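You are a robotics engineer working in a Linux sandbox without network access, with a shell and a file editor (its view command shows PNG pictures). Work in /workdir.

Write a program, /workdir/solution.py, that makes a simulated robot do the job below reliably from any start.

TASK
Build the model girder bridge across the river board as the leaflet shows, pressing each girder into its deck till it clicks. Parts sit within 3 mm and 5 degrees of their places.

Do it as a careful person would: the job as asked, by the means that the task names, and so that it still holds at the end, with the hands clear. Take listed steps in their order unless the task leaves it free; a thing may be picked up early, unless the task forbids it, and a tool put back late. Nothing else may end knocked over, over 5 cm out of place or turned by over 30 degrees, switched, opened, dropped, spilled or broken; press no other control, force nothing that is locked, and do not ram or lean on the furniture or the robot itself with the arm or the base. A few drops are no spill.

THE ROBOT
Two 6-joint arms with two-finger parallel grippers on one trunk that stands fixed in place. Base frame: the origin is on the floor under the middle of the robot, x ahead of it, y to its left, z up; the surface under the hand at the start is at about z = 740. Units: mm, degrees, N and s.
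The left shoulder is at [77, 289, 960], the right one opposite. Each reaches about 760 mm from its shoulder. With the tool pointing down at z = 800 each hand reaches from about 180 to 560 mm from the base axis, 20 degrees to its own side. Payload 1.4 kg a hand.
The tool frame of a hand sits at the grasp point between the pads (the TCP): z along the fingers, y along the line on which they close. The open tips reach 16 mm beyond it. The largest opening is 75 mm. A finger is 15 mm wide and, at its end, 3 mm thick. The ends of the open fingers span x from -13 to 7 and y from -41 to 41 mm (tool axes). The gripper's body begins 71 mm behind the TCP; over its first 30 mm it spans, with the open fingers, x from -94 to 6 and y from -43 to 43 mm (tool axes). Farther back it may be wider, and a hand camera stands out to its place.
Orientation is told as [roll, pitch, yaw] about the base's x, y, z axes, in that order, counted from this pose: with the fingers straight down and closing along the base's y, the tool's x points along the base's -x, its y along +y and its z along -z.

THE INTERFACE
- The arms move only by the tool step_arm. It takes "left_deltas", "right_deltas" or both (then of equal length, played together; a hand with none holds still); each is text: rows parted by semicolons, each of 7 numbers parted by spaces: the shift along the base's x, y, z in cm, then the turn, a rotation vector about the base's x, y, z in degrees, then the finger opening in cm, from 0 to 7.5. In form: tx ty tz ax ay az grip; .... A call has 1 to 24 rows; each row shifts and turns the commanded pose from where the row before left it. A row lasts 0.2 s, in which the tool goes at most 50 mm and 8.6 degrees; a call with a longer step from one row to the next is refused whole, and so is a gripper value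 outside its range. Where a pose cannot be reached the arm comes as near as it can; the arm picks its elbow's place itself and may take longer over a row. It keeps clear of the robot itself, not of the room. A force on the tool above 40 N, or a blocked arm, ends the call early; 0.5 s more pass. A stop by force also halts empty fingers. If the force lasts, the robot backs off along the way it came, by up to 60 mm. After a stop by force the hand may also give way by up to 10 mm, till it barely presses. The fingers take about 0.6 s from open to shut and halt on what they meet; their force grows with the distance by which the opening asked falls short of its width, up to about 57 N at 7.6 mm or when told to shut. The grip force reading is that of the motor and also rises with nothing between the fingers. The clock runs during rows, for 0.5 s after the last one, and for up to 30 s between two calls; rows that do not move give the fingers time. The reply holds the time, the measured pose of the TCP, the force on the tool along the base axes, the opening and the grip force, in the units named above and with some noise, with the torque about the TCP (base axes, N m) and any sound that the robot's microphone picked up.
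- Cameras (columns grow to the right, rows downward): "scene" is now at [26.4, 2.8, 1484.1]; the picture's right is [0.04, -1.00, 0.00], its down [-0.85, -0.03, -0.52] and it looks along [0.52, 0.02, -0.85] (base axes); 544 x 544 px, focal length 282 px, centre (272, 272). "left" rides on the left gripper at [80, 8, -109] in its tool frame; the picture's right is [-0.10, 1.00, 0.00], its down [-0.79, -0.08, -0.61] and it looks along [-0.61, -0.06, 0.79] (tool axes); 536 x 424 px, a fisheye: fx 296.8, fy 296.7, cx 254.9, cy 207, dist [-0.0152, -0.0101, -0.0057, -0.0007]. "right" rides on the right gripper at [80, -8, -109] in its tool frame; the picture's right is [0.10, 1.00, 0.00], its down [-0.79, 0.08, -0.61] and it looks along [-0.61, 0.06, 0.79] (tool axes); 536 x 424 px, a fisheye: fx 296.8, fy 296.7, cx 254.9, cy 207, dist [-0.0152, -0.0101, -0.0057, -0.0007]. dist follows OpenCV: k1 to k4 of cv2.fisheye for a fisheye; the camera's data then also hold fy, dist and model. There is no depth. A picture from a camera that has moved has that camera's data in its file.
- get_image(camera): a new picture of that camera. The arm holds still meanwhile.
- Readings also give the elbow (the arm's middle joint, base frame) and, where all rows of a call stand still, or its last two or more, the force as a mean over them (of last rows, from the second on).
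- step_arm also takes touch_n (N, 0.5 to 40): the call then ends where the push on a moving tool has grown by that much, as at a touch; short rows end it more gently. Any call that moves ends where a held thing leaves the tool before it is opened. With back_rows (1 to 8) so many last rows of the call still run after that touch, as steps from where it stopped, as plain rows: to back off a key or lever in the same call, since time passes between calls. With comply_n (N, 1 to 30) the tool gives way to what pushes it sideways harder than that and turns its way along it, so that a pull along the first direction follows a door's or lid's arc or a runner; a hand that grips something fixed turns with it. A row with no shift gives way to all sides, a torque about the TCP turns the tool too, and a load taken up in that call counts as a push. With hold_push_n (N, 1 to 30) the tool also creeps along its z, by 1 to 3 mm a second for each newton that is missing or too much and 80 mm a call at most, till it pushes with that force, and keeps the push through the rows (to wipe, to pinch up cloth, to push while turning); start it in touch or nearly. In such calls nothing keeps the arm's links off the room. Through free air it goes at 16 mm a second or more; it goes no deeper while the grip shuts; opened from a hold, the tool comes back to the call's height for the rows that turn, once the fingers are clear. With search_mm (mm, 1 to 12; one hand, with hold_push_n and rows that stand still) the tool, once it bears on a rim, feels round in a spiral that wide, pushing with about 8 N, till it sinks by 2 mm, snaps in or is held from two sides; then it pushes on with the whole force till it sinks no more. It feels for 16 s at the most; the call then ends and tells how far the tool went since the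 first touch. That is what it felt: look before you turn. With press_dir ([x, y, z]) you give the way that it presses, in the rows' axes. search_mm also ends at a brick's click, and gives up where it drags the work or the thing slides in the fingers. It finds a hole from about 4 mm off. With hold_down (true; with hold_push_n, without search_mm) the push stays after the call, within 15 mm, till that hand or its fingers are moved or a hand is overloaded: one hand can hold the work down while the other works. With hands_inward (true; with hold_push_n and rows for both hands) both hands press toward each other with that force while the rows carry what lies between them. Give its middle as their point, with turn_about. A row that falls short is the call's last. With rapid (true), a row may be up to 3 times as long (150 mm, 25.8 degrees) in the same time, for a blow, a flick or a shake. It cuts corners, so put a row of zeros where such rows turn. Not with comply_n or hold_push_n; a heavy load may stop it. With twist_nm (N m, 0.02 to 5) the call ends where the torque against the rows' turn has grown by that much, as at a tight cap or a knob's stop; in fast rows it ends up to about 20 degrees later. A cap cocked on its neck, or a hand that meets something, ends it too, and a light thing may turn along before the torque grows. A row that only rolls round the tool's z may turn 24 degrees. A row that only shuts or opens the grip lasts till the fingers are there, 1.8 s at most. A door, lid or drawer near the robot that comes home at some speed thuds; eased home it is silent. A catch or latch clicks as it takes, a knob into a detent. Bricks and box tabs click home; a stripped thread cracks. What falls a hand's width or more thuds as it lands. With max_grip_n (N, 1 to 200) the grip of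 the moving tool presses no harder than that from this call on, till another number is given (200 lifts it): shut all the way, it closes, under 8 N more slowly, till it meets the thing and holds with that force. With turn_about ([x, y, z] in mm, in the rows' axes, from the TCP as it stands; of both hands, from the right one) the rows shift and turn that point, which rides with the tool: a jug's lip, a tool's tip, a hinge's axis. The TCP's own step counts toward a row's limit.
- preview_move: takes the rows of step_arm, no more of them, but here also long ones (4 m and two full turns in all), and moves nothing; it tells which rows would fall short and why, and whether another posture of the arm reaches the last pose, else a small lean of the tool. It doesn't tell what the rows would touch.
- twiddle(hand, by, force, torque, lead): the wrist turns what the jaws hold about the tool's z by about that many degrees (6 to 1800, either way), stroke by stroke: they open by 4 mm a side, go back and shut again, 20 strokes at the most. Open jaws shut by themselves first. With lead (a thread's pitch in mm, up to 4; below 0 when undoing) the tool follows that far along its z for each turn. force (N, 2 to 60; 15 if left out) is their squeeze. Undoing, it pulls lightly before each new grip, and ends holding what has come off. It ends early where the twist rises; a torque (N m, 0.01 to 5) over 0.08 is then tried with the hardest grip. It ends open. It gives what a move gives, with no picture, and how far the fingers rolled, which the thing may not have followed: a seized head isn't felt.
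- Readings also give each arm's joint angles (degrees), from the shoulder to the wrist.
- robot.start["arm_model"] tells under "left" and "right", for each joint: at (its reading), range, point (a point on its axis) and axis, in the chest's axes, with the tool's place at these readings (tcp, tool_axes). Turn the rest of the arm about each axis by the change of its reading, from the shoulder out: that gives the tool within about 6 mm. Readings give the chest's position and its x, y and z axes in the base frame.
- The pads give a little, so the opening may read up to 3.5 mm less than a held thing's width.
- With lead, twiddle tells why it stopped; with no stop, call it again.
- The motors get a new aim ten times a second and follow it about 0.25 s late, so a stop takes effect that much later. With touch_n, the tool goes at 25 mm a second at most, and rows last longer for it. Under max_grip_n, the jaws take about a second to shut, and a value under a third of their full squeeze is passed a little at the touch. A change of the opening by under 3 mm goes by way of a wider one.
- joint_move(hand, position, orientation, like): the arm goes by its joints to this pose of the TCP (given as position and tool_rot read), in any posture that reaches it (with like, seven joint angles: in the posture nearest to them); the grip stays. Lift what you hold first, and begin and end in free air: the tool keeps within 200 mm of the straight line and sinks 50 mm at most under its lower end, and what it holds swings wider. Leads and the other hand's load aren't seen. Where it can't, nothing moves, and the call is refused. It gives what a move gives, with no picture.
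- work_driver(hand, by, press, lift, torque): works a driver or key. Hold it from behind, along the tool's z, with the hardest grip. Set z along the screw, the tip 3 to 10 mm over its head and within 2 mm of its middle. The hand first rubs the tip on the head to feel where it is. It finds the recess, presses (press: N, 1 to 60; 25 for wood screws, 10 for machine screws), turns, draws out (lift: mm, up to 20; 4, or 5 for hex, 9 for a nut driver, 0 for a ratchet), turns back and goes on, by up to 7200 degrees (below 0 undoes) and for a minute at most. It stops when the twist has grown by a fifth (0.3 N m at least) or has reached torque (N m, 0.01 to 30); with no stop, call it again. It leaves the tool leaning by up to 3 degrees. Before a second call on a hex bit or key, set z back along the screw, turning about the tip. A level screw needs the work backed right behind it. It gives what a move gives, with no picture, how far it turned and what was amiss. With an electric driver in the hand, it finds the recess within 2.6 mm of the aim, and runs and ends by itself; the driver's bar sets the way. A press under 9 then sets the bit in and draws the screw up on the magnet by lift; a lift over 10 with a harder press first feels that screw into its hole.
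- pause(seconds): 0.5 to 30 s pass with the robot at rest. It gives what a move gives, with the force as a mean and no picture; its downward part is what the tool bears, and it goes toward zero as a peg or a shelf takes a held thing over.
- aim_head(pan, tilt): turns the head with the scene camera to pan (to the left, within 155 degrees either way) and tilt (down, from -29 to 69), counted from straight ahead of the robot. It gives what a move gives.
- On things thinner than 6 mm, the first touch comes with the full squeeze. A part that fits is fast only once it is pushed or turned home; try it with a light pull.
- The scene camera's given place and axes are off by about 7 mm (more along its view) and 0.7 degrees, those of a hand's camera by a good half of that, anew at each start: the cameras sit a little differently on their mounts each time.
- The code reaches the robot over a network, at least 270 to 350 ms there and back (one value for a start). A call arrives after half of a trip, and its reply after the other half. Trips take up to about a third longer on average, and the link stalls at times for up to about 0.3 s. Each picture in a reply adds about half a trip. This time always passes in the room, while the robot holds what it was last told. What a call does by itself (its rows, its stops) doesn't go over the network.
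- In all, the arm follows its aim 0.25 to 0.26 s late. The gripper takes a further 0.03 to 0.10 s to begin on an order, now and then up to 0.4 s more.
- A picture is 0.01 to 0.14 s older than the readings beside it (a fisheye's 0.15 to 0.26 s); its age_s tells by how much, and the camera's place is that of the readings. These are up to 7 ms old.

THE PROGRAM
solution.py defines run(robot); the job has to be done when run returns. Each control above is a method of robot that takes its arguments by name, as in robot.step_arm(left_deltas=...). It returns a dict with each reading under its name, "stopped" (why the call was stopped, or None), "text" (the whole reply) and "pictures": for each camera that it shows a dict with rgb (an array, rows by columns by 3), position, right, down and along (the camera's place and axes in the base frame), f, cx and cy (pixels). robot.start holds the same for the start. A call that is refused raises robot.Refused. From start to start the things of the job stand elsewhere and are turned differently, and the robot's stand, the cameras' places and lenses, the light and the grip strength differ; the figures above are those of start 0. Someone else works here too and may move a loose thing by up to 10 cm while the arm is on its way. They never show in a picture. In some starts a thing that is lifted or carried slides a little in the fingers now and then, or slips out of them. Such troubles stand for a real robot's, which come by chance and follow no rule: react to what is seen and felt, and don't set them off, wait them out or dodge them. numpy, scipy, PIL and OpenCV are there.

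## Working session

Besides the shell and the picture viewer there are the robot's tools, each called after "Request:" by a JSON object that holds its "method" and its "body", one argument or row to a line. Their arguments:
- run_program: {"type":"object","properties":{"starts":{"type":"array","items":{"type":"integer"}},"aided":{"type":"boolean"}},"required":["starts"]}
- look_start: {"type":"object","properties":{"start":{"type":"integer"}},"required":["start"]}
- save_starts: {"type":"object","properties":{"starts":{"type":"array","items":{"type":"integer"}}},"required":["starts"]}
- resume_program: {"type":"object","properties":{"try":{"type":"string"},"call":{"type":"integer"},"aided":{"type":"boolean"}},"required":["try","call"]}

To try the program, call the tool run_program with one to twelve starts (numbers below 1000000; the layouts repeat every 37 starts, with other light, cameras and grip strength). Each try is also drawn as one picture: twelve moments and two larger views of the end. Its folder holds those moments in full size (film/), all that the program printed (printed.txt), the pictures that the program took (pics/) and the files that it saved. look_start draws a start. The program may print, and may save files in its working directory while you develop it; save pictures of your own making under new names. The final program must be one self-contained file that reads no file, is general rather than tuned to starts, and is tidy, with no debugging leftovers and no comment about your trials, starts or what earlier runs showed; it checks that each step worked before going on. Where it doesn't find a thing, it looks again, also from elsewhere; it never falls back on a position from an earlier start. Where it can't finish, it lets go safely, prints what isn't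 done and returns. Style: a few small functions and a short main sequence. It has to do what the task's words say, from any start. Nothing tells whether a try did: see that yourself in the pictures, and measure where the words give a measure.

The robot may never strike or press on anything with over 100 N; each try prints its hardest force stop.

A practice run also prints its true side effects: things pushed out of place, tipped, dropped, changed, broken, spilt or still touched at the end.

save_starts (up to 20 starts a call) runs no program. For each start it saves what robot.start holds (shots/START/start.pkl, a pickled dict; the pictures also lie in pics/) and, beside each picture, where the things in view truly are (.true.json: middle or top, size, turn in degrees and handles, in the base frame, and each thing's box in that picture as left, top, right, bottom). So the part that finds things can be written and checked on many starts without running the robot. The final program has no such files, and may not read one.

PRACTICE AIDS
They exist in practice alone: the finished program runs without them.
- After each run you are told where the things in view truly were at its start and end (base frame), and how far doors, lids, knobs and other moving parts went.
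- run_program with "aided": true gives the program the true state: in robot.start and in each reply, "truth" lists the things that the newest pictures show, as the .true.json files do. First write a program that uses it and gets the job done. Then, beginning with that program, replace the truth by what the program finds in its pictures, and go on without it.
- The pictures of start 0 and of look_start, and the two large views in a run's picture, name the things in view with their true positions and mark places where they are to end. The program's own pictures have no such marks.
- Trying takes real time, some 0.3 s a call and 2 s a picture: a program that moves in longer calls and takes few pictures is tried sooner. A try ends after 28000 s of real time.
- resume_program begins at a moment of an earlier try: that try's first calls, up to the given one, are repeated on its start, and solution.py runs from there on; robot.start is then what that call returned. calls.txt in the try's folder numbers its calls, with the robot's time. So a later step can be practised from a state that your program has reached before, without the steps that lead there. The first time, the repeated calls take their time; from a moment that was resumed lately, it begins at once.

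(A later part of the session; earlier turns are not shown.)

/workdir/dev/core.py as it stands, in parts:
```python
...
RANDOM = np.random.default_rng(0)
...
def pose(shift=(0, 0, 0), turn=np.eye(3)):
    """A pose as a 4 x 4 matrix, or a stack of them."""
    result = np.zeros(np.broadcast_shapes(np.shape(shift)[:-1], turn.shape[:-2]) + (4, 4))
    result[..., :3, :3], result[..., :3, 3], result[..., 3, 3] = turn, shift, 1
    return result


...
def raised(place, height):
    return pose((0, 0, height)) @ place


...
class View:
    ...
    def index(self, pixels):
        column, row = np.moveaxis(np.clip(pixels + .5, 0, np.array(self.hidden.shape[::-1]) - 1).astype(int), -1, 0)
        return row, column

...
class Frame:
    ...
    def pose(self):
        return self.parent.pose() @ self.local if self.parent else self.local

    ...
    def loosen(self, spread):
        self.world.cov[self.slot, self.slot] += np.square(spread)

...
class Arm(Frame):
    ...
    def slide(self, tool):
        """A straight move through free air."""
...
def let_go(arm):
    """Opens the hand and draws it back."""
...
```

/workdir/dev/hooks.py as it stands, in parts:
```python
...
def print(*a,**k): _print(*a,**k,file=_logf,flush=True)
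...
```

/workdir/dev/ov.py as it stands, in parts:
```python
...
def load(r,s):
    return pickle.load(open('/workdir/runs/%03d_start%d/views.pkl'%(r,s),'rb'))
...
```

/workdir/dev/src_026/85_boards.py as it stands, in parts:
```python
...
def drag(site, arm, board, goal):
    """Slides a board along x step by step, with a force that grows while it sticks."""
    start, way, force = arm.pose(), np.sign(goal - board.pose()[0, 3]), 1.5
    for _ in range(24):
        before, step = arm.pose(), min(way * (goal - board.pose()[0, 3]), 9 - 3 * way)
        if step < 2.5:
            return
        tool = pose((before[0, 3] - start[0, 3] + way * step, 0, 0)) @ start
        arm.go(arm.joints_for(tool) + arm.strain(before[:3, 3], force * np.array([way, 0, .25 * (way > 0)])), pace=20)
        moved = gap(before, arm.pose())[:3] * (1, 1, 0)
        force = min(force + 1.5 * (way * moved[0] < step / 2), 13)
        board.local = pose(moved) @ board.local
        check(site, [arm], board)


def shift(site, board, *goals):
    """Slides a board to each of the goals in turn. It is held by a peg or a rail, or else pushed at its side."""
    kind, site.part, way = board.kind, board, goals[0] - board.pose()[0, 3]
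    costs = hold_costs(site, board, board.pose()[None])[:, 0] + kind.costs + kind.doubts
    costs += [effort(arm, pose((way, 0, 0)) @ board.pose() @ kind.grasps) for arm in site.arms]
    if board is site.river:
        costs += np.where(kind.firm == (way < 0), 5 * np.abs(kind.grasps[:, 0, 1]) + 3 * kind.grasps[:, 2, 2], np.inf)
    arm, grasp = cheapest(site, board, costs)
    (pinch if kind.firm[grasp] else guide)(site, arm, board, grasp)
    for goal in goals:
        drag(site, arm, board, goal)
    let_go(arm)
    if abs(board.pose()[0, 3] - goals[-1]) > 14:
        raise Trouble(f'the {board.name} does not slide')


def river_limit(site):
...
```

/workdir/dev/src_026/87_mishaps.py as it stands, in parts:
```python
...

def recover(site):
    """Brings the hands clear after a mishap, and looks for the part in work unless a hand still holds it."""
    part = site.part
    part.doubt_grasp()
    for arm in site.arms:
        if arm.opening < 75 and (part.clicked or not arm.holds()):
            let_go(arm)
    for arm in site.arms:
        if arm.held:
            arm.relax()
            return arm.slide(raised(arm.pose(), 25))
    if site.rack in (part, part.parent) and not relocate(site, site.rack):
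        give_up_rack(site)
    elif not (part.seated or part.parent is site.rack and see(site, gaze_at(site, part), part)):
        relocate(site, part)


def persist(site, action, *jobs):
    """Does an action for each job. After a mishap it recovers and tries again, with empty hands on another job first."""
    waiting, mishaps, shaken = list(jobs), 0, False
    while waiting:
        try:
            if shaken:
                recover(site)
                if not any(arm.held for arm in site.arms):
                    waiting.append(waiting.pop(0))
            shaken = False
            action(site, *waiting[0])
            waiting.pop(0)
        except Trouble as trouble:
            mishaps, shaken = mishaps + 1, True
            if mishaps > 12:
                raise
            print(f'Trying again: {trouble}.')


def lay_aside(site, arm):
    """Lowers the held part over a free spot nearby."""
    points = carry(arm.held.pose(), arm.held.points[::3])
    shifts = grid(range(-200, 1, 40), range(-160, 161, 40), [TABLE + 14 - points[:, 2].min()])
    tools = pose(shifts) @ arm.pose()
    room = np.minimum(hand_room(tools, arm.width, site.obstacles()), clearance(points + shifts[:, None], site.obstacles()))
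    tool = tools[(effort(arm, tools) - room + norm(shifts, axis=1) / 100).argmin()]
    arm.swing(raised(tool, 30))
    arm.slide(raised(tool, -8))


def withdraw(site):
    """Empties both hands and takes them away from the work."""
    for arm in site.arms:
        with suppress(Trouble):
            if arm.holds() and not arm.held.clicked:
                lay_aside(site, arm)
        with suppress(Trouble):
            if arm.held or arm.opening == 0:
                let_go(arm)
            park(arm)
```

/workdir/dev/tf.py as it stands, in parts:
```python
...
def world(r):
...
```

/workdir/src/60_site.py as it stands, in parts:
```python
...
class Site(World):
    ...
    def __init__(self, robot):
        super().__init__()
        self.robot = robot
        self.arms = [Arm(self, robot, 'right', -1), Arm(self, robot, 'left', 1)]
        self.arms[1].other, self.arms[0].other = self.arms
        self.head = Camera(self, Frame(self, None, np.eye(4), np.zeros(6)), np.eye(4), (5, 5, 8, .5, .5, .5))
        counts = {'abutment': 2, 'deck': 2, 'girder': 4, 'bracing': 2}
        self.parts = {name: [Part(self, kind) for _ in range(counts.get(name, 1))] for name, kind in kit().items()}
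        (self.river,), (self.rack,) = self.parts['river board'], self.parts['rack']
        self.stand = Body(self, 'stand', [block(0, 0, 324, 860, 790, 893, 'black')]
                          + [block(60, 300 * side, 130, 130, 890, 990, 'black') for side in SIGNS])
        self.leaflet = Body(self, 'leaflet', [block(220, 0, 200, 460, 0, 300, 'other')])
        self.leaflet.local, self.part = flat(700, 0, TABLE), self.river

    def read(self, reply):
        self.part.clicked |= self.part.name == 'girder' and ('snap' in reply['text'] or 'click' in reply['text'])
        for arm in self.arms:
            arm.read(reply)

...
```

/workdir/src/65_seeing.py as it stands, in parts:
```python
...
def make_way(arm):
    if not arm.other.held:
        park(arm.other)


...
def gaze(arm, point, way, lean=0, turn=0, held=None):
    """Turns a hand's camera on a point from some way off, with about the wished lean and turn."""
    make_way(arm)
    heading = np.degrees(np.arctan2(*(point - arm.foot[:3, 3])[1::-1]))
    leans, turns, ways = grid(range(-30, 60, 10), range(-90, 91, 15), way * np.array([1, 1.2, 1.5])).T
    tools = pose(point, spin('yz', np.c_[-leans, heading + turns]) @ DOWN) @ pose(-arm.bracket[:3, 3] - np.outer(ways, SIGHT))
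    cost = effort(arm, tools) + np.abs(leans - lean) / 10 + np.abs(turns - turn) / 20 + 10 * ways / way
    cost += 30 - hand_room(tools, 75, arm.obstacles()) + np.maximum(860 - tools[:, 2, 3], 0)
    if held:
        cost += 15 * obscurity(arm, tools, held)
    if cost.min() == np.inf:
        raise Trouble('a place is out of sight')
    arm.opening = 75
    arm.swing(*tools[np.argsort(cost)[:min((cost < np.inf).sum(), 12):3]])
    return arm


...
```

```bash
cd /workdir; python - <<'E'
def sub(p,a,b):
    s=open(p).read(); assert a in s,(p,a); open(p,'w').write(s.replace(a,b))
sub('src/85_boards.py',"        board.local = pose(moved) @ board.local\n","        board.local = pose(moved) @ board.local\n        board.loosen((2, 2, 0, 0, 0, .5))\n")
sub('src/65_seeing.py','''    """Turns a hand's camera on a point from some way off, with about the wished lean and turn."""
    make_way(arm)
''','''    """Turns a hand's camera on a point from some way off, with about the wished lean and turn. A mishap varies them."""
    make_way(arm)
    lean, turn = (lean, turn) + RANDOM.uniform(-1, 1, 2) * (25, 60) * bool(arm.world.mishaps)
''')
sub('src/60_site.py',"        self.robot = robot\n","        self.robot, self.mishaps = robot, 0\n")
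sub('src/87_mishaps.py','''    """Brings the hands clear after a mishap, and looks for the part in work unless a hand still holds it."""''','''    """Brings the hands clear after a mishap and looks for the part in work.

    If a hand still holds it, it is only lifted; after several mishaps in a row it is put down, to be taken anew.
    """''')
sub('src/87_mishaps.py','''            return arm.slide(raised(arm.pose(), 25))
''','''            arm.slide(raised(arm.pose(), 25))
            if site.mishaps % 5:
                return
            lay_aside(site, arm)
''')
s=open('src/87_mishaps.py').read()
old=s[s.index('    waiting, mishaps, shaken'):s.index('def lay_aside')]
new='''    waiting = list(jobs)
    while waiting:
        try:
            if site.mishaps:
                recover(site)
                if not any(arm.held for arm in site.arms):
                    waiting.append(waiting.pop(0))
            action(site, *waiting[0])
            waiting, site.mishaps = waiting[1:], 0
        except Trouble as trouble:
            site.mishaps += 1
            if site.mishaps > 14:
                raise
            print(f'Trying again: {trouble}.')


'''
s=s.replace(old,new)
la=s[s.index('def lay_aside'):s.index('def withdraw')]
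s=s.replace(la,'').replace('def recover(',la.replace('"""Lowers the held part over a free spot nearby."""','"""Puts the held part down on a free spot nearby."""').rstrip('\n')+'\n    let_go(arm)\n\n\ndef recover(')
open('src/87_mishaps.py','w').write(s)
E
./build.sh dev; cat src/87_mishaps.py | sed -n 14,70p; cat dev/all.sh; sed -n 1,200p dev/dry.py
```

```text
def lay_aside(site, arm):
    """Puts the held part down on a free spot nearby."""
    points = carry(arm.held.pose(), arm.held.points[::3])
    shifts = grid(range(-200, 1, 40), range(-160, 161, 40), [TABLE + 14 - points[:, 2].min()])
    tools = pose(shifts) @ arm.pose()
    room = np.minimum(hand_room(tools, arm.width, site.obstacles()), clearance(points + shifts[:, None], site.obstacles()))
    tool = tools[(effort(arm, tools) - room + norm(shifts, axis=1) / 100).argmin()]
    arm.swing(raised(tool, 30))
    arm.slide(raised(tool, -8))
    let_go(arm)


def recover(site):
    """Brings the hands clear after a mishap and looks for the part in work.

    If a hand still holds it, it is only lifted; after several mishaps in a row it is put down, to be taken anew.
    """
    part = site.part
    part.doubt_grasp()
    for arm in site.arms:
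        if arm.opening < 75 and (part.clicked or not arm.holds()):
            let_go(arm)
    for arm in site.arms:
        if arm.held:
            arm.relax()
            arm.slide(raised(arm.pose(), 25))
            if site.mishaps % 5:
                return
            lay_aside(site, arm)
    if site.rack in (part, part.parent) and not relocate(site, site.rack):
        give_up_rack(site)
    elif not (part.seated or part.parent is site.rack and see(site, gaze_at(site, part), part)):
        relocate(site, part)


def persist(site, action, *jobs):
    """Does an action for each job. After a mishap it recovers and tries again, with empty hands on another job first."""
    waiting = list(jobs)
    while waiting:
        try:
            if site.mishaps:
                recover(site)
                if not any(arm.held for arm in site.arms):
                    waiting.append(waiting.pop(0))
            action(site, *waiting[0])
            waiting, site.mishaps = waiting[1:], 0
        except Trouble as trouble:
            site.mishaps += 1
            if site.mishaps > 14:
                raise
            print(f'Trying again: {trouble}.')


def withdraw(site):
    """Empties both hands and takes them away from the work."""
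#!/bin/bash
cd /workdir/dev; export OMP_NUM_THREADS=1 OPENBLAS_NUM_THREADS=1
L=${@:-$(seq 0 36)}; i=0; A=; B=
for n in $L; do if [ $((i%2)) = 0 ]; then A="$A $n"; else B="$B $n"; fi; i=$((i+1)); done
python dry.py $A > dry_a.txt 2>&1 & python dry.py $B > dry_b.txt 2>&1; wait
cat dry_a.txt dry_b.txt | uniq > dry.txt; cat dry.txt
"""Kinematic dry run of the whole program on a layout: perfect arm, perfect sight."""
from tp import *
import core,os
class Bot:
    class Refused(Exception): pass
    def __init__(s,n):
        s.start=pickle.load(open(f'/workdir/shots/{n}/start.pkl','rb')); s.calls=0; s.nrows=0
        s.P={a:pose(s.start[a+'_position'],spin('xyz',s.start[a+'_tool_rot'])@DOWN) for a in('left','right')}; s.w={'left':75,'right':75}
    def reply(s):
        r={'text':'','stopped':None}
        for a,P in s.P.items():
            r[a+'_position']=P[:3,3]; r[a+'_tool_rot']=Rotation.from_matrix(P[:3,:3]@DOWN).as_euler('xyz',degrees=True); r[a+'_grip_width']=s.w[a]; r[a+'_ft_force']=[0,0,0]
        return r
    def preview_move(s,**k): return {'text':''}
    def aim_head(s,**k): pass
    def step_arm(s,**k):
        a='left' if 'left_deltas' in k else 'right'; s.calls+=1
        rows=np.array([r.split() for r in k[a+'_deltas'].split(';')],float); assert len(rows)<=24
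        for r in rows:
            assert norm(r[:3])<=5 and norm(r[3:6])<=8.6,r
            s.P[a]=pose(s.P[a][:3,3]+10*r[:3],Rotation.from_rotvec(r[3:6],degrees=True).as_matrix()@s.P[a][:3,:3]); s.nrows+=1
        s.w[a]=10*r[6] or s.shut[a]
        return s.reply()
    shut={}
def say(*a): OUT.append(' '.join(str(x) for x in a))
def dry(n,dx=0):
    global OUT; OUT=[]; t0=time.process_time()
    bot=Bot(n); site=Site(bot); th=truth(n); true={}
    for name,parts in site.parts.items():
        for p,t in zip(parts,[t for t in th if t['name']==NAMES[name]]):
            true[p]=flat(*t['centre'][:2],max(t['foot_top_z'][0],740),(t['yaw']+180)%180-90)
            if name=='abutment': true[p]=flat(*t['centre'][:2],max(t['foot_top_z'][0],740),t['yaw']-90)
            if t['tilt']>60: true[p]=flat(*t['centre'][:2],760,t['yaw']-90)@pose(turn=spin('x',90-180*(int(os.environ.get('SEED',0))%2)))@pose((0,0,-33))
    rng=np.random.default_rng(n+1000*int(os.environ.get('SEED',0)))
    if os.environ.get('SEED'):
        for arm in site.arms: arm.local=arm.local+np.r_[rng.normal(size=6)*(1.5,1.5,1.5,2,2,2),np.zeros(12)]; arm.parent.correct(rng.normal(size=6)*(4,4,4,.8,.8,.8))
    db=[t for t in th if t['name']=='deck board']; edge=[db[0]['centre'][0]+80 if db else true[site.parts['bracing'][0]][0,3]+123]
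    river=site.river; river.local=true[river]; river.known=True; river.home=river.pose(); site.leaflet.local=pose(river.pose()[:3,3])
    core.look=lambda arm:None; core.see=lambda *a:True
    def find(site,view,part,middle,radius):
        if part.known: return True
        if part in true: part.attach(None,0,true[part]); return True
    core.find=find
    def search(site,parts):
        for p in parts:
            if not p.known:
                if p not in true: say('unseen',p.name); true[p]=flat(river.home[0,3]-100,river.home[1,3]+560,740)
                p.known=find(site,None,p,0,0); gaze_at(site,p)
    core.search=search
    def cheapest(site,part,costs):
        arm,g=_cheapest(site,part,costs); bot.shut[arm.name]=part.kind.widths[g]; say(part.name[:3],arm.name[0].upper()+'%.0f'%costs.min())
        if arm.other.held:
            r=hand_room(np.array([backed(part.pose()@part.kind.grasps[g],w) for w in (0,25,50)]),part.kind.openings[g],[arm.other.hand,*arm.other.links]).min()
            say('(h%.0f)'%r if r<14 else '(h)')
        return arm,g
    core.cheapest=cheapest
    def drag(site,arm,board,goal):
        d=goal-board.pose()[0,3]; tool=pose((d,0,0))@arm.pose(); m=arm.margin(tool); arm.slide(tool); board.local=pose((d,0,0))@board.local; say('drag%+.0f'%d+('(margin %.0f!)'%m if m<2 else ''))
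        if board is river and goal-75<edge[0]:
            for p in site.parts['deck']+site.parts['bracing']:
                if p in true: true[p]=pose((goal-75-edge[0],0,0))@true[p]
            edge[0]=goal-75
        if board is river:
            for p in site.parts['deck']:
                if p in true: true[p]=pose((min(0,goal-75-carry(true[p],p.points)[:,0].max()),0,0))@true[p]
    core.drag=drag
    def settle(s,attempt):
        s.hover(s.depth+1.5); s.arm.move(s.tool(0)); s.part.clicked=s.part.name=='girder'
        m=gap(s.arm.pose(),s.tool(0))
        if norm(m)>1: say('SEATMISS',m)
        return True
    Landing.settle=settle
    def swing(s,*tools):
        _swing(s,*tools)
        m=gap(s.pose(),tools[0])
        if norm(m)>2: say('MISS',m)
    Arm.swing=swing
    def passes(s,way):
        l=s.lack(way)
        if l>10:
            tools=s.parent.pose()@np.array([chain(*j+s.local[:6])[-1] for j in way]); load=carry(s.held.local,s.held.points[::3]) if s.held else np.zeros((1,3))
            R=np.array([[hand_room(tools,max(s.width,s.opening),[b]),clearance(load_points(tools,load),[b])] for b in s.obstacles()]); k=np.unravel_index(R.argmin(),R.shape)
            say('[LACK%.0f'%l,s.name[0],sys._getframe(3).f_code.co_name,s.obstacles()[k[0]].name,'HL'[k[1]],'room%.0f'%R.min(),'@%d/%d]'%(k[2],len(way)))
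        return True
    Arm.passes=passes
    if os.environ.get('WHY'):
        def brief(k,c):
            out=[]
            for p in np.unique(carry_pads(k).round(0),axis=0):
                for flip in (0,1):
                    m=(norm(carry_pads(k)-p,axis=1)<1)&(c<np.inf)&(FL(k)==flip)
                    if m.any(): out.append('%s%s:'%(p.astype(int),'+-'[flip])+','.join('%.0f(%.0f)'%(LEAN(k)[g],c[g]) for g in np.flatnonzero(m)))
            return ''.join('\n          '+o for o in out)
        def carry_pads(k): return (k.grasps@np.r_[PAD,1])[:,:3]
        def FL(k): return (k.grasps[:,:3,1]@(1,.7,.3)<0).astype(int)
        def LEAN(k): return np.degrees(np.arctan2(k.grasps[:,2,0],-k.grasps[:,2,2]))
        def install(site,name,base,seat):
            def ch(site,part,costs):
                if costs.min()>float(os.environ['WHY']): raise Trouble('x')
                return cheapest(site,part,costs)
            core.cheapest=ch
            try: _install(site,name,base,seat)
            except Trouble:
                ps=[p for p in site.parts[name] if p.known and not p.seated]; k=ps[0].kind
                seats=np.array([base.pose()@seat@flat(0,0,0,t) for t in k.turns]); c=hold_costs(site,ps[0],seats)+np.where(k.firm,0,np.inf)
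                say('\n  >>',name,'seat',seats[0][:3,3],yaw_of(seats[0]).round())
                for a in (0,1):
                    say('\n     seat arm',a,brief(k,c[a,0]))
                    for p in ps: say('\n     pick arm',a,p.pose()[:3,3],yaw_of(p.pose()).round(),brief(k,hold_costs(site,p,p.pose()[None])[a,0]))
                print(n,*OUT); os._exit(0)
        core.install=install
    core.print=lambda t:say('\n   !!',t)
    try:
        for arm in site.arms: park(arm)
        build(site); inspect(site)
    except Trouble as e: say('\n   FAILED',e)
    print(n,'x%.0f'%river.home[0,3],*OUT,'| rows',bot.nrows,'cpu %.0f'%(time.process_time()-t0),flush=True)
_install=core.install; _cheapest=core.cheapest; _swing=Arm.swing
for n in sys.argv[1:]: dry(int(n))
```

```bash
cd /workdir; cp -r src dev/src_027; dev/all.sh 26 3 | cut -c1-600
```

```text
26 x584 riv L7 drag-62 drag+13 abu L13 abu R3 abu L2 foo L2 pie L1 dec L4 dec L2 gir R35 gir L17 (h) gir R8 rac R1 drag-56 drag+13 gir R21 gir L4 (h) gir R3 bra L6 bra L10 riv L13 drag+17 | rows 2213 cpu 31
3 x579 riv R8 drag-56 drag+13 abu L17 abu R1 abu L14 foo L14 pie R8 dec R1 dec R11 gir R7 gir R3 rac R2 drag-56 drag+13 gir R1 gir R1 bra L13 bra R3 | rows 2078 cpu 30
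```

Request:
{"method": "run_program", "body": {
  "starts": [26,9,24,1,5,3,17,8],
  "aided": true
}}

```text
start 26: the program ran to its end; ended at 1228 s after 688 calls; force stops 0; side effects: none; picture: runs/027_start26/film.png
truly, at the start (base frame, mm): river board middle [584.0, 139.0, 755.0], turned -89.0 degrees; stone abutment middle [417.0, 476.0, 779.0], turned 167.0 degrees; stone abutment middle [619.0, 514.0, 779.0], turned 78.0 degrees; pointed pier footing middle [492.0, 470.0, 760.0], turned 0.0 degrees; stone pier middle [478.0, 640.0, 762.0], turned -30.0 degrees; top bracing middle [356.0, 47.0, 757.0], turned -85.0 degrees; top bracing middle [343.0, 196.0, 757.0], turned -85.0 degrees; bridge deck middle [445.0, 22.0, 760.0], turned -85.0 degrees; bridge deck middle [425.0, 237.0, 760.0], turned -85.0 degrees; lattice girder middle [449.0, -217.0, 787.0], turned -105.0 degrees; lattice girder middle [498.0, -230.0, 787.0], turned -105.0 degrees; lattice girder middle [546.0, -244.0, 787.0], turned -105.0 degrees; lattice girder middle [594.0, -257.0, 787.0], turned -105.0 degrees; deck board middle [392.0, 126.0, 746.0], turned -85.0 degrees; masonry board middle [512.0, 470.0, 743.0], turned -90.0 degrees; girder board middle [522.0, -237.0, 750.0], turned -105.0 degrees
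truly, at the end (base frame, mm): river board middle [551.0, 136.0, 755.0], turned -87.0 degrees; stone abutment middle [559.0, -45.0, 793.0], turned -87.0 degrees; stone abutment middle [543.0, 317.0, 793.0], turned 93.0 degrees; pointed pier footing middle [551.0, 136.0, 774.0], turned -88.0 degrees; stone pier middle [550.0, 135.0, 802.0], turned -88.0 degrees; top bracing middle [554.0, 45.0, 896.0], turned -87.0 degrees; top bracing middle [546.0, 226.0, 896.0], turned -88.0 degrees; bridge deck middle [546.0, 227.0, 823.0], turned -88.0 degrees; bridge deck middle [554.0, 44.0, 823.0], turned -87.0 degrees; lattice girder middle [569.0, 228.0, 859.0], turned -88.0 degrees; lattice girder middle [578.0, 45.0, 859.0], turned -87.0 degrees; lattice girder middle [531.0, 43.0, 859.0], turned -88.0 degrees; lattice girder middle [523.0, 226.0, 859.0], turned -88.0 degrees; masonry board middle [512.0, 470.0, 743.0], turned -90.0 degrees; girder board middle [480.0, -236.0, 750.0], turned -106.0 degrees; deck board middle [357.0, 126.0, 746.0], turned -88.0 degrees
troubles 0 seated 12
calls 688 t 1228.3 cpu 260

start 9: the program ran to its end; ended at 1424 s after 798 calls; force stops 0; side effects: none; picture: runs/027_start9/film.png
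truly, at the start (base frame, mm): river board middle [647.0, -81.0, 755.0], turned -93.0 degrees; stone abutment middle [512.0, 218.0, 779.0], turned -89.0 degrees; stone abutment middle [650.0, 429.0, 773.0], turned -162.0 degrees; pointed pier footing middle [413.0, 348.0, 759.0], turned -131.0 degrees; stone pier middle [365.0, 196.0, 762.0], turned 121.0 degrees; top bracing middle [392.0, -145.0, 757.0], turned -90.0 degrees; top bracing middle [392.0, 5.0, 757.0], turned -90.0 degrees; bridge deck middle [478.0, -178.0, 760.0], turned -90.0 degrees; bridge deck middle [478.0, 38.0, 760.0], turned -90.0 degrees; lattice girder middle [487.0, -440.0, 787.0], turned -101.0 degrees; lattice girder middle [536.0, -449.0, 787.0], turned -101.0 degrees; lattice girder middle [585.0, -459.0, 787.0], turned -101.0 degrees; lattice girder middle [634.0, -468.0, 787.0], turned -101.0 degrees; deck board middle [435.0, -70.0, 746.0], turned -90.0 degrees; masonry board middle [545.0, 270.0, 743.0], turned -90.0 degrees; girder board middle [560.0, -454.0, 750.0], turned -101.0 degrees
truly, at the end (base frame, mm): river board middle [618.0, -81.0, 755.0], turned -92.0 degrees; stone abutment middle [612.0, -262.0, 793.0], turned -92.0 degrees; stone abutment middle [624.0, 101.0, 793.0], turned 88.0 degrees; pointed pier footing middle [618.0, -80.0, 774.0], turned -92.0 degrees; stone pier middle [617.0, -80.0, 802.0], turned 88.0 degrees; top bracing middle [620.0, 11.0, 896.0], turned -92.0 degrees; top bracing middle [614.0, -171.0, 896.0], turned -92.0 degrees; bridge deck middle [614.0, -172.0, 823.0], turned -92.0 degrees; bridge deck middle [621.0, 11.0, 823.0], turned -92.0 degrees; lattice girder middle [644.0, 10.0, 859.0], turned 88.0 degrees; lattice girder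 middle [638.0, -173.0, 859.0], turned 88.0 degrees; lattice girder middle [597.0, 12.0, 859.0], turned 88.0 degrees; lattice girder middle [591.0, -171.0, 859.0], turned 88.0 degrees; girder board middle [528.0, -459.0, 750.0], turned -100.0 degrees; masonry board middle [545.0, 270.0, 743.0], turned -90.0 degrees
troubles 1 seated 12
calls 798 t 1423.8 cpu 280

start 24: the program ran to its end; ended at 1388 s after 771 calls; force stops 0; side effects: none; picture: runs/027_start24/film.png
truly, at the start (base frame, mm): river board middle [626.0, 29.0, 755.0], turned 89.0 degrees; stone abutment middle [711.0, 394.0, 773.0], turned -169.0 degrees; stone abutment middle [389.0, 339.0, 760.0], turned 179.0 degrees; pointed pier footing middle [524.0, 394.0, 760.0], turned -165.0 degrees; stone pier middle [381.0, 442.0, 762.0], turned 171.0 degrees; top bracing middle [392.0, -45.0, 757.0], turned -90.0 degrees; top bracing middle [392.0, 105.0, 757.0], turned -90.0 degrees; bridge deck middle [478.0, -78.0, 760.0], turned -90.0 degrees; bridge deck middle [478.0, 138.0, 760.0], turned -90.0 degrees; lattice girder middle [494.0, -364.0, 787.0], turned -85.0 degrees; lattice girder middle [544.0, -359.0, 787.0], turned -85.0 degrees; lattice girder middle [594.0, -355.0, 787.0], turned -85.0 degrees; lattice girder middle [643.0, -350.0, 787.0], turned -85.0 degrees; deck board middle [435.0, 30.0, 746.0], turned -90.0 degrees; masonry board middle [545.0, 370.0, 743.0], turned -90.0 degrees; girder board middle [569.0, -357.0, 750.0], turned -85.0 degrees
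truly, at the end (base frame, mm): river board middle [591.0, 27.0, 755.0], turned 89.0 degrees; stone abutment middle [592.0, 208.0, 793.0], turned 89.0 degrees; stone abutment middle [589.0, -155.0, 793.0], turned -91.0 degrees; pointed pier footing middle [591.0, 27.0, 774.0], turned -91.0 degrees; stone pier middle [590.0, 27.0, 802.0], turned 89.0 degrees; top bracing middle [588.0, -64.0, 896.0], turned -90.0 degrees; top bracing middle [591.0, 118.0, 896.0], turned -91.0 degrees; bridge deck middle [591.0, 119.0, 823.0], turned -91.0 degrees; bridge deck middle [589.0, -65.0, 823.0], turned -90.0 degrees; lattice girder middle [614.0, 118.0, 859.0], turned 89.0 degrees; lattice girder middle [612.0, -65.0, 859.0], turned 90.0 degrees; lattice girder middle [567.0, 119.0, 859.0], turned 90.0 degrees; lattice girder middle [566.0, -64.0, 859.0], turned 90.0 degrees; girder board middle [538.0, -355.0, 750.0], turned -84.0 degrees; masonry board middle [545.0, 370.0, 743.0], turned -90.0 degrees
troubles 0 seated 12
calls 771 t 1387.4 cpu 257

start 1: the program ran to its end; ended at 1401 s after 796 calls; force stops 0; side effects: none; picture: runs/027_start1/film.png
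truly, at the start (base frame, mm): river board middle [635.0, 35.0, 755.0], turned -84.0 degrees; stone abutment middle [429.0, 312.0, 779.0], turned -105.0 degrees; stone abutment middle [374.0, 420.0, 773.0], turned -131.0 degrees; pointed pier footing middle [505.0, 470.0, 759.0], turned 158.0 degrees; stone pier middle [355.0, 322.0, 762.0], turned 2.0 degrees; top bracing middle [392.0, -45.0, 757.0], turned -90.0 degrees; top bracing middle [392.0, 105.0, 757.0], turned -90.0 degrees; bridge deck middle [478.0, -78.0, 760.0], turned -90.0 degrees; bridge deck middle [478.0, 138.0, 760.0], turned -90.0 degrees; lattice girder middle [490.0, -319.0, 787.0], turned -98.0 degrees; lattice girder middle [540.0, -326.0, 787.0], turned -98.0 degrees; lattice girder middle [589.0, -332.0, 787.0], turned -98.0 degrees; lattice girder middle [639.0, -339.0, 787.0], turned -98.0 degrees; deck board middle [435.0, 30.0, 746.0], turned -90.0 degrees; masonry board middle [545.0, 370.0, 743.0], turned -90.0 degrees; girder board middle [564.0, -329.0, 750.0], turned -98.0 degrees
truly, at the end (base frame, mm): river board middle [605.0, 32.0, 755.0], turned -86.0 degrees; stone abutment middle [616.0, -149.0, 793.0], turned -86.0 degrees; stone abutment middle [592.0, 213.0, 793.0], turned 94.0 degrees; pointed pier footing middle [604.0, 31.0, 774.0], turned 94.0 degrees; stone pier middle [604.0, 31.0, 802.0], turned -86.0 degrees; top bracing middle [609.0, -59.0, 896.0], turned -86.0 degrees; top bracing middle [598.0, 122.0, 896.0], turned -86.0 degrees; bridge deck middle [610.0, -60.0, 823.0], turned -86.0 degrees; bridge deck middle [598.0, 123.0, 823.0], turned -86.0 degrees; lattice girder middle [621.0, 124.0, 859.0], turned -87.0 degrees; lattice girder middle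 [633.0, -58.0, 859.0], turned -86.0 degrees; lattice girder middle [574.0, 121.0, 859.0], turned -86.0 degrees; lattice girder middle [586.0, -62.0, 859.0], turned -86.0 degrees; girder board middle [536.0, -330.0, 750.0], turned -99.0 degrees; masonry board middle [545.0, 370.0, 743.0], turned -90.0 degrees
troubles 0 seated 12
calls 796 t 1401.0 cpu 263

start 5: the program ran to its end; ended at 1303 s after 692 calls; force stops 0; side effects: none; picture: runs/027_start5/film.png
truly, at the start (base frame, mm): river board middle [594.0, -20.0, 755.0], turned -92.0 degrees; stone abutment middle [473.0, 492.0, 773.0], turned 11.0 degrees; stone abutment middle [398.0, 307.0, 779.0], turned 122.0 degrees; pointed pier footing middle [299.0, 284.0, 754.0], turned -16.0 degrees; stone pier middle [679.0, 266.0, 762.0], turned 71.0 degrees; top bracing middle [342.0, -95.0, 757.0], turned -90.0 degrees; top bracing middle [342.0, 55.0, 757.0], turned -90.0 degrees; bridge deck middle [428.0, -128.0, 760.0], turned -90.0 degrees; bridge deck middle [428.0, 88.0, 760.0], turned -90.0 degrees; lattice girder middle [453.0, -373.0, 787.0], turned -91.0 degrees; lattice girder middle [503.0, -374.0, 787.0], turned -91.0 degrees; lattice girder middle [553.0, -375.0, 787.0], turned -91.0 degrees; lattice girder middle [603.0, -375.0, 787.0], turned -91.0 degrees; deck board middle [385.0, -20.0, 746.0], turned -90.0 degrees; masonry board middle [495.0, 320.0, 743.0], turned -90.0 degrees; girder board middle [528.0, -374.0, 750.0], turned -91.0 degrees
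truly, at the end (base frame, mm): river board middle [553.0, -24.0, 755.0], turned -91.0 degrees; stone abutment middle [549.0, -205.0, 793.0], turned -92.0 degrees; stone abutment middle [557.0, 159.0, 793.0], turned 89.0 degrees; pointed pier footing middle [553.0, -24.0, 774.0], turned -91.0 degrees; stone pier middle [554.0, -23.0, 802.0], turned 90.0 degrees; top bracing middle [552.0, -114.0, 896.0], turned -92.0 degrees; top bracing middle [555.0, 70.0, 896.0], turned -91.0 degrees; bridge deck middle [556.0, 69.0, 823.0], turned -91.0 degrees; bridge deck middle [552.0, -115.0, 823.0], turned -91.0 degrees; lattice girder middle [576.0, -115.0, 859.0], turned 89.0 degrees; lattice girder middle [579.0, 69.0, 859.0], turned 89.0 degrees; lattice girder middle [532.0, 70.0, 859.0], turned 89.0 degrees; lattice girder middle [529.0, -114.0, 859.0], turned 89.0 degrees; girder board middle [491.0, -381.0, 750.0], turned -91.0 degrees; masonry board middle [495.0, 320.0, 743.0], turned -90.0 degrees
troubles 0 seated 12
calls 692 t 1303.1 cpu 243

start 3: the program ran to its end; ended at 1285 s after 657 calls; force stops 0; side effects: none; picture: runs/027_start3/film.png
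truly, at the start (base frame, mm): river board middle [579.0, -77.0, 755.0], turned -92.0 degrees; stone abutment middle [687.0, 215.0, 773.0], turned 74.0 degrees; stone abutment middle [654.0, 383.0, 773.0], turned 157.0 degrees; pointed pier footing middle [372.0, 300.0, 760.0], turned -67.0 degrees; stone pier middle [407.0, 183.0, 766.0], turned -84.0 degrees; top bracing middle [342.0, -145.0, 757.0], turned -90.0 degrees; top bracing middle [342.0, 5.0, 757.0], turned -90.0 degrees; bridge deck middle [317.0, -304.0, 752.0], turned 79.0 degrees; bridge deck middle [428.0, 38.0, 760.0], turned -90.0 degrees; lattice girder middle [448.0, -457.0, 787.0], turned -85.0 degrees; lattice girder middle [498.0, -453.0, 787.0], turned -85.0 degrees; lattice girder middle [548.0, -449.0, 787.0], turned -85.0 degrees; lattice girder middle [598.0, -444.0, 787.0], turned -85.0 degrees; deck board middle [385.0, -70.0, 746.0], turned -90.0 degrees; girder board middle [523.0, -451.0, 750.0], turned -85.0 degrees; masonry board middle [491.0, 285.0, 743.0], turned -83.0 degrees
truly, at the end (base frame, mm): river board middle [551.0, -74.0, 755.0], turned -91.0 degrees; stone abutment middle [548.0, -256.0, 793.0], turned -91.0 degrees; stone abutment middle [554.0, 108.0, 793.0], turned 89.0 degrees; pointed pier footing middle [551.0, -74.0, 774.0], turned -91.0 degrees; stone pier middle [552.0, -74.0, 802.0], turned -91.0 degrees; top bracing middle [549.0, -166.0, 896.0], turned -92.0 degrees; top bracing middle [553.0, 18.0, 896.0], turned -91.0 degrees; bridge deck middle [553.0, 17.0, 823.0], turned -91.0 degrees; bridge deck middle [549.0, -167.0, 823.0], turned -91.0 degrees; lattice girder middle [576.0, 17.0, 859.0], turned 89.0 degrees; lattice girder middle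 [529.0, 18.0, 859.0], turned 89.0 degrees; lattice girder middle [526.0, -166.0, 859.0], turned 89.0 degrees; lattice girder middle [573.0, -167.0, 859.0], turned 89.0 degrees; girder board middle [481.0, -443.0, 750.0], turned -85.0 degrees; masonry board middle [491.0, 285.0, 743.0], turned -83.0 degrees; deck board middle [377.0, -70.0, 746.0], turned -91.0 degrees
troubles 1 seated 12
calls 657 t 1284.9 cpu 242

start 17: the program ran to its end; ended at 1559 s after 856 calls; force stops 0; side effects: none; picture: runs/027_start17/film.png
truly, at the start (base frame, mm): river board middle [591.0, -12.0, 755.0], turned -90.0 degrees; stone abutment middle [641.0, 490.0, 773.0], turned 33.0 degrees; stone abutment middle [402.0, 422.0, 777.0], turned 19.0 degrees; pointed pier footing middle [389.0, 279.0, 760.0], turned 51.0 degrees; stone pier middle [548.0, 495.0, 762.0], turned 99.0 degrees; top bracing middle [336.0, -92.0, 757.0], turned -92.0 degrees; top bracing middle [342.0, 58.0, 757.0], turned -92.0 degrees; bridge deck middle [421.0, -166.0, 760.0], turned -93.0 degrees; bridge deck middle [429.0, 87.0, 760.0], turned -92.0 degrees; lattice girder middle [448.0, -419.0, 787.0], turned -82.0 degrees; lattice girder middle [498.0, -412.0, 787.0], turned -82.0 degrees; lattice girder middle [547.0, -405.0, 787.0], turned -82.0 degrees; lattice girder middle [597.0, -398.0, 787.0], turned -82.0 degrees; deck board middle [382.0, -19.0, 746.0], turned -92.0 degrees; girder board middle [523.0, -409.0, 750.0], turned -82.0 degrees; masonry board middle [495.0, 320.0, 743.0], turned -90.0 degrees
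truly, at the end (base frame, mm): river board middle [552.0, -11.0, 755.0], turned -91.0 degrees; stone abutment middle [556.0, 172.0, 793.0], turned 89.0 degrees; stone abutment middle [548.0, -193.0, 793.0], turned -92.0 degrees; pointed pier footing middle [552.0, -11.0, 774.0], turned 88.0 degrees; stone pier middle [552.0, -10.0, 802.0], turned 88.0 degrees; top bracing middle [550.0, -102.0, 896.0], turned -92.0 degrees; top bracing middle [554.0, 82.0, 896.0], turned -92.0 degrees; bridge deck middle [550.0, -103.0, 823.0], turned 88.0 degrees; bridge deck middle [554.0, 82.0, 823.0], turned 88.0 degrees; lattice girder middle [573.0, -103.0, 859.0], turned 89.0 degrees; lattice girder middle [578.0, 81.0, 859.0], turned 88.0 degrees; lattice girder middle [531.0, 83.0, 859.0], turned 88.0 degrees; lattice girder middle [526.0, -102.0, 859.0], turned 88.0 degrees; girder board middle [483.0, -408.0, 750.0], turned -83.0 degrees; masonry board middle [495.0, 320.0, 743.0], turned -90.0 degrees
troubles 6 seated 12
calls 856 t 1558.6 cpu 297

start 8: the program ran to its end; ended at 1393 s after 744 calls; force stops 0; side effects: none; picture: runs/027_start8/film.png
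truly, at the start (base frame, mm): river board middle [597.0, 74.0, 755.0], turned -87.0 degrees; stone abutment middle [369.0, 338.0, 777.0], turned 65.0 degrees; stone abutment middle [599.0, 526.0, 777.0], turned -16.0 degrees; pointed pier footing middle [496.0, 505.0, 760.0], turned -21.0 degrees; stone pier middle [365.0, 421.0, 767.0], turned 86.0 degrees; top bracing middle [343.0, 1.0, 757.0], turned -89.0 degrees; top bracing middle [340.0, 151.0, 757.0], turned -89.0 degrees; bridge deck middle [321.0, -174.0, 752.0], turned -100.0 degrees; bridge deck middle [426.0, 186.0, 760.0], turned -89.0 degrees; lattice girder middle [450.0, -285.0, 787.0], turned -107.0 degrees; lattice girder middle [498.0, -300.0, 787.0], turned -107.0 degrees; lattice girder middle [546.0, -314.0, 787.0], turned -107.0 degrees; lattice girder middle [594.0, -329.0, 787.0], turned -107.0 degrees; deck board middle [385.0, 77.0, 746.0], turned -89.0 degrees; girder board middle [522.0, -307.0, 750.0], turned -107.0 degrees; masonry board middle [500.0, 416.0, 743.0], turned -86.0 degrees
truly, at the end (base frame, mm): river board middle [555.0, 69.0, 755.0], turned -87.0 degrees; stone abutment middle [546.0, 251.0, 793.0], turned 93.0 degrees; stone abutment middle [565.0, -112.0, 793.0], turned -87.0 degrees; pointed pier footing middle [556.0, 69.0, 774.0], turned -87.0 degrees; stone pier middle [556.0, 70.0, 802.0], turned 93.0 degrees; top bracing middle [561.0, -22.0, 896.0], turned -87.0 degrees; top bracing middle [551.0, 161.0, 896.0], turned -86.0 degrees; bridge deck middle [561.0, -22.0, 823.0], turned 93.0 degrees; bridge deck middle [551.0, 162.0, 823.0], turned -87.0 degrees; lattice girder middle [584.0, -21.0, 859.0], turned -87.0 degrees; lattice girder middle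 [575.0, 163.0, 859.0], turned -87.0 degrees; lattice girder middle [528.0, 161.0, 859.0], turned -87.0 degrees; lattice girder middle [537.0, -23.0, 859.0], turned -87.0 degrees; masonry board middle [500.0, 416.0, 743.0], turned -86.0 degrees; girder board middle [481.0, -307.0, 750.0], turned -107.0 degrees; deck board middle [383.0, 77.0, 746.0], turned -88.0 degrees
troubles 4 seated 12
calls 744 t 1392.5 cpu 266
```

```bash
cd /workdir; for s in 26 9 24 1 5 3 17 8; do echo "--- $s"; grep -n 'STOP\|TEXT\|Trying\|LOST\|built\|Stopped\|settle.*False' runs/027_start$s/log.txt | cut -c1-110; done
```

```text
--- 26
329:   TEXT 387 ['heard: snap']
366:   TEXT 419 ['heard: snap']
420:   TEXT 484 ['heard: snap']
457:   settle 0 False [-1.3 0.5]
472:   settle 1 False [-1.3 0.5]
483:   TEXT 531 ['heard: snap']
616:The bridge is built.
--- 9
293:   settle 0 False [0.2 -1.5]
382:   TEXT 444 ['heard: snap']
419:   TEXT 480 ['heard: snap']
475:   TEXT 544 ['heard: snap']
512:   TEXT 581 ['heard: snap']
635:Trying again: the river board does not slide.
686:The bridge is built.
--- 24
362:   TEXT 429 ['heard: snap']
399:   TEXT 465 ['heard: snap']
466:   TEXT 553 ['heard: snap']
503:   TEXT 589 ['heard: snap']
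649:The bridge is built.
--- 1
362:   TEXT 421 ['heard: snap']
419:   TEXT 496 ['heard: snap']
488:   TEXT 585 ['heard: snap']
525:   TEXT 621 ['heard: snap']
671:The bridge is built.
--- 5
343:   TEXT 420 ['heard: snap']
380:   TEXT 456 ['heard: snap']
434:   TEXT 519 ['heard: snap']
471:   settle 0 False [-1 -0.1]
486:   settle 1 False [-1 -0.1]
501:   settle 2 False [0.5 -0.1]
512:   TEXT 582 ['heard: snap']
547:   settle 0 False [0 1]
562:   settle 1 False [-0.2 1.5]
640:The bridge is built.
--- 3
327:   TEXT 398 ['heard: snap']
364:   TEXT 435 ['heard: snap']
376:Trying again: the right hand bears on something.
436:   TEXT 528 ['heard: snap']
473:   TEXT 564 ['heard: snap']
572:The bridge is built.
--- 17
156:Trying again: the abutment is not where it was.
199:   STOP 246 stopped in row 9 (left hand): the held thing left the tool; the commanded pose is now the meas
200:Trying again: the left arm was stopped in row 9 (left hand): the held thing left the tool; the commanded p
227:   TEXT 282 ['right hand would fall short: row 18, 19, 20, 21, 22, 23, 24 (row 18: the arm would meet the 
228:   TEXT 283 ['right hand would fall short: row 19, 20, 21, 22, 23, 24 (row 19: the arm would meet the othe
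229:   TEXT 284 ['right hand would fall short: row 20, 21, 22, 23, 24 (row 20: the arm would meet the other ar
230:   TEXT 285 ['right hand would fall short: row 18, 19, 20, 21, 22, 23, 24 (row 18: the arm would meet the 
231:   TEXT 286 ['right hand would fall short: row 23, 24 (row 23: the arm would meet the other arm; short by 
232:   TEXT 287 ['right hand would fall short: row 23, 24 (row 23: the arm would meet the other arm; short by 
233:Trying again: the right arm finds no way.
360:   STOP 445 stopped in row 8 (left hand): the held thing left the tool; the commanded pose is now the meas
361:Trying again: the left arm was stopped in row 8 (left hand): the held thing left the tool; the commanded p
434:   settle 0 False [0.9 0.6]
449:   TEXT 535 ['heard: snap']
486:   TEXT 570 ['heard: snap']
543:   settle 0 False [1.4 -0.6]
558:   TEXT 646 ['heard: snap']
595:   TEXT 682 ['heard: snap']
630:   settle 0 False [-1.1 0.4]
650:Trying again: the bracing does not sit right.
721:   settle 0 False [0.1 0.6]
736:   settle 1 False [-0.3 0.8]
756:Trying again: the bracing does not sit right.
790:The bridge is built.
--- 8
201:Trying again: the pier is not where it was.
210:Trying again: the pier is not where it was.
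223:Trying again: the pier slipped out of the fingers.
337:   settle 0 False [-0.5 1.5]
396:   TEXT 456 ['heard: snap']
429:   TEXT 491 ['heard: snap']
494:   TEXT 572 ['heard: snap']
531:   settle 0 False [-0.8 -1.2]
542:   TEXT 615 ['heard: snap']
592:Trying again: the fingers missed the bracing.
668:The bridge is built.
```

View /workdir/runs/027_start17/film.png

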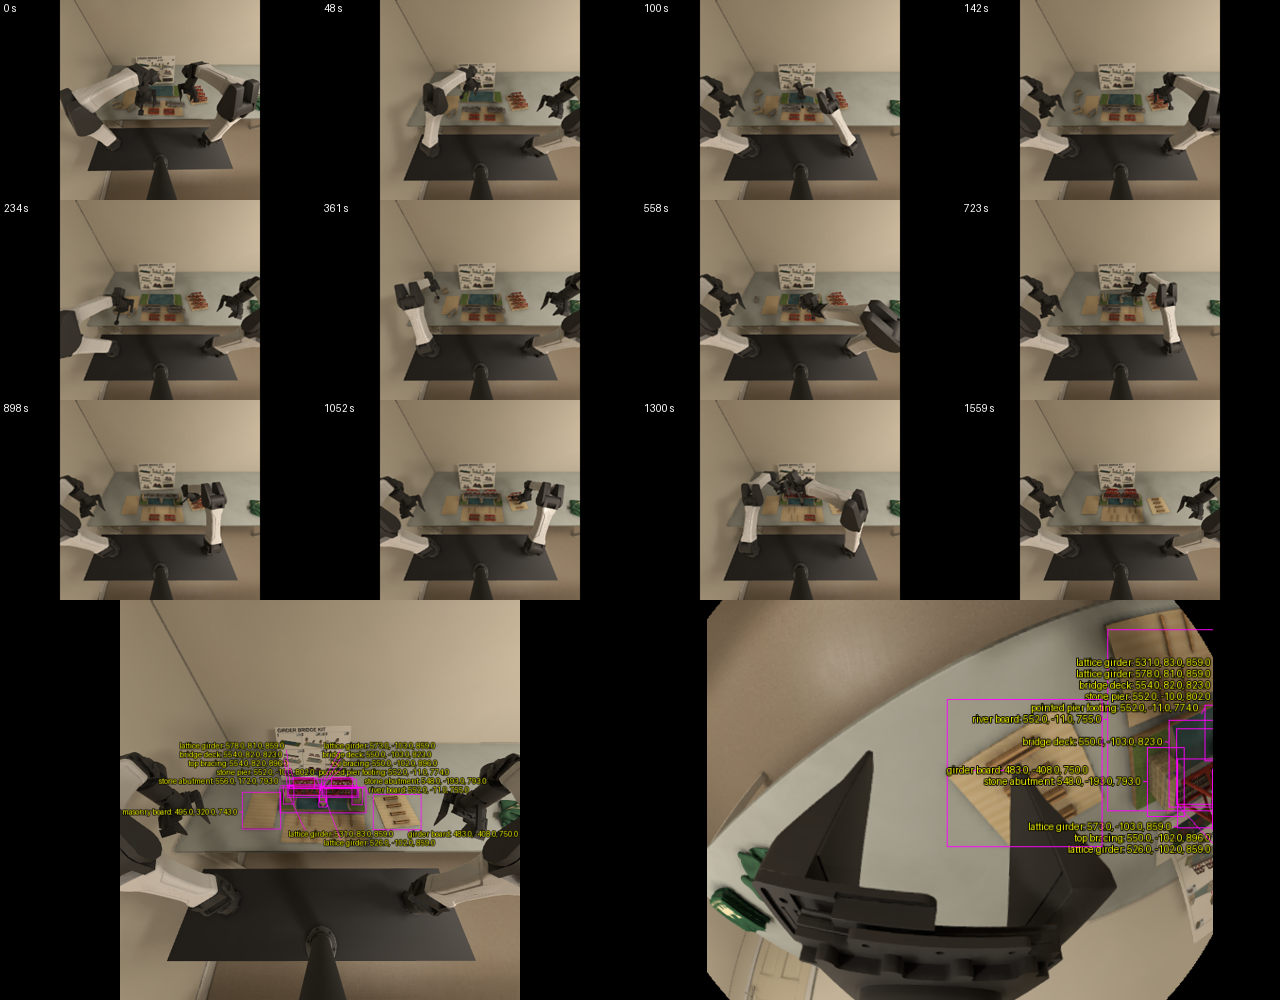

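```bash
cd /workdir/dev; cat > bd.py <<'E'
from ov import *
r=int(sys.argv[1])
for d in sorted(glob.glob('/workdir/runs/%03d_start*'%r)):
    s=int(d.split('start')[1]); V=load(r,s); out=[]
    for name in 'deck board','river board','girder board','masonry board':
        T=[np.r_[t['centre'][:2],t['yaw']] for v in V for t in v['truth'] if t['name']==name]
        if T: T=np.array(T); out.append('%s %s end%s least%.0f'%(name[:5],T[0],T[-1]-T[0],(T-T[0])[:,0].min()))
    print(s,*out,sep=' | ')
E
python bd.py 27; cat ../shots/9/pics/000_scene.true.json | python -c "
import json,sys
for t in json.load(sys.stdin)['things']: print({k:v for k,v in t.items() if k!='box'})" | grep -v 'girder\x27\|abutment\|bracing' | cut -c1-260
```

```text
1 | deck  [435.  30. -90.] end[-47.  -3.   3.] least-47 | river [635.  35. -84.] end[-30.  -3.  -2.] least-92 | girde [ 564. -329.  -98.] end[-28.  -1.  -1.] least-91 | mason [545. 370. -90.] end[0. 0. 0.] least0
17 | deck  [382. -19. -92.] end[-3.  0.  0.] least-3 | river [591. -12. -90.] end[-39.   1.  -1.] least-53 | girde [ 523. -409.  -82.] end[-40.   1.  -1.] least-55 | mason [495. 320. -90.] end[0. 0. 0.] least0
24 | deck  [435.  30. -90.] end[-55.   1.  -1.] least-55 | river [626.  29.  89.] end[-35.  -2.   0.] least-91 | girde [ 569. -357.  -85.] end[-31.   2.   1.] least-99 | mason [545. 370. -90.] end[0. 0. 0.] least0
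26 | deck  [392. 126. -85.] end[-35.   0.  -3.] least-35 | river [584. 139. -89.] end[-33.  -3.   2.] least-72 | girde [ 522. -237. -105.] end[-42.   1.  -1.] least-55 | mason [512. 470. -90.] end[0. 0. 0.] least0
3 | deck  [385. -70. -90.] end[-8.  0. -1.] least-8 | river [579. -77. -92.] end[-28.   3.   1.] least-47 | girde [ 523. -451.  -85.] end[-42.   8.   0.] least-53 | mason [491. 285. -83.] end[0. 0. 0.] least0
5 | deck  [385. -20. -90.] end[-1.  0.  0.] least-1 | river [594. -20. -92.] end[-41.  -4.   1.] least-51 | girde [ 528. -374.  -91.] end[-37.  -7.   0.] least-54 | mason [495. 320. -90.] end[0. 0. 0.] least0
8 | deck  [385.  77. -89.] end[-2.  0.  1.] least-2 | river [597.  74. -87.] end[-42.  -5.   0.] least-57 | girde [ 522. -307. -107.] end[-41.   0.   0.] least-58 | mason [500. 416. -86.] end[0. 0. 0.] least0
9 | deck  [435. -70. -90.] end[-57.   2.  -2.] least-57 | river [647. -81. -93.] end[-29.   0.   1.] least-115 | girde [ 560. -454. -101.] end[-32.  -5.   1.] least-116 | mason [545. 270. -90.] end[0. 0. 0.] least0
{'name': 'river board', 'centre': [647.0, -81.0, 755.0], 'size': [460.0, 150.0, 30.0], 'yaw': -93.0, 'tilt': 0, 'foot_top_z': [740.0, 770.0]}
{'name': 'pointed pier footing', 'centre': [413.0, 348.0, 759.0], 'size': [42.0, 116.0, 29.0], 'yaw': -131.0, 'tilt': 6, 'foot_top_z': [739.0, 779.0]}
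{'name': 'stone pier', 'centre': [365.0, 196.0, 762.0], 'size': [34.0, 68.0, 45.0], 'yaw': 121.0, 'tilt': 0, 'foot_top_z': [740.0, 785.0]}
{'name': 'bridge deck', 'centre': [478.0, -178.0, 760.0], 'size': [183.0, 58.0, 15.0], 'yaw': -90.0, 'tilt': 0, 'foot_top_z': [753.0, 768.0]}
{'name': 'bridge deck', 'centre': [478.0, 38.0, 760.0], 'size': [183.0, 58.0, 15.0], 'yaw': -90.0, 'tilt': 0, 'foot_top_z': [753.0, 768.0]}
{'name': 'lattice girder', 'centre': [487.0, -440.0, 787.0], 'size': [170.0, 5.0, 81.0], 'yaw': -101.0, 'tilt': 0, 'foot_top_z': [747.0, 828.0]}
{'name': 'lattice girder', 'centre': [536.0, -449.0, 787.0], 'size': [170.0, 5.0, 81.0], 'yaw': -101.0, 'tilt': 0, 'foot_top_z': [747.0, 828.0]}
{'name': 'lattice girder', 'centre': [585.0, -459.0, 787.0], 'size': [170.0, 5.0, 81.0], 'yaw': -101.0, 'tilt': 0, 'foot_top_z': [747.0, 828.0]}
{'name': 'lattice girder', 'centre': [634.0, -468.0, 787.0], 'size': [170.0, 5.0, 81.0], 'yaw': -101.0, 'tilt': 0, 'foot_top_z': [747.0, 828.0]}
{'name': 'deck board', 'centre': [435.0, -70.0, 746.0], 'size': [420.0, 160.0, 13.0], 'yaw': -90.0, 'tilt': 0, 'foot_top_z': [740.0, 753.0]}
{'name': 'masonry board', 'centre': [545.0, 270.0, 743.0], 'size': [160.0, 235.0, 6.0], 'yaw': -90.0, 'tilt': 0, 'foot_top_z': [740.0, 746.0]}
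{'name': 'girder board', 'centre': [560.0, -454.0, 750.0], 'size': [190.0, 200.0, 21.0], 'yaw': -101.0, 'tilt': 0, 'foot_top_z': [740.0, 761.0]}grep: warning: stray \ before x
```

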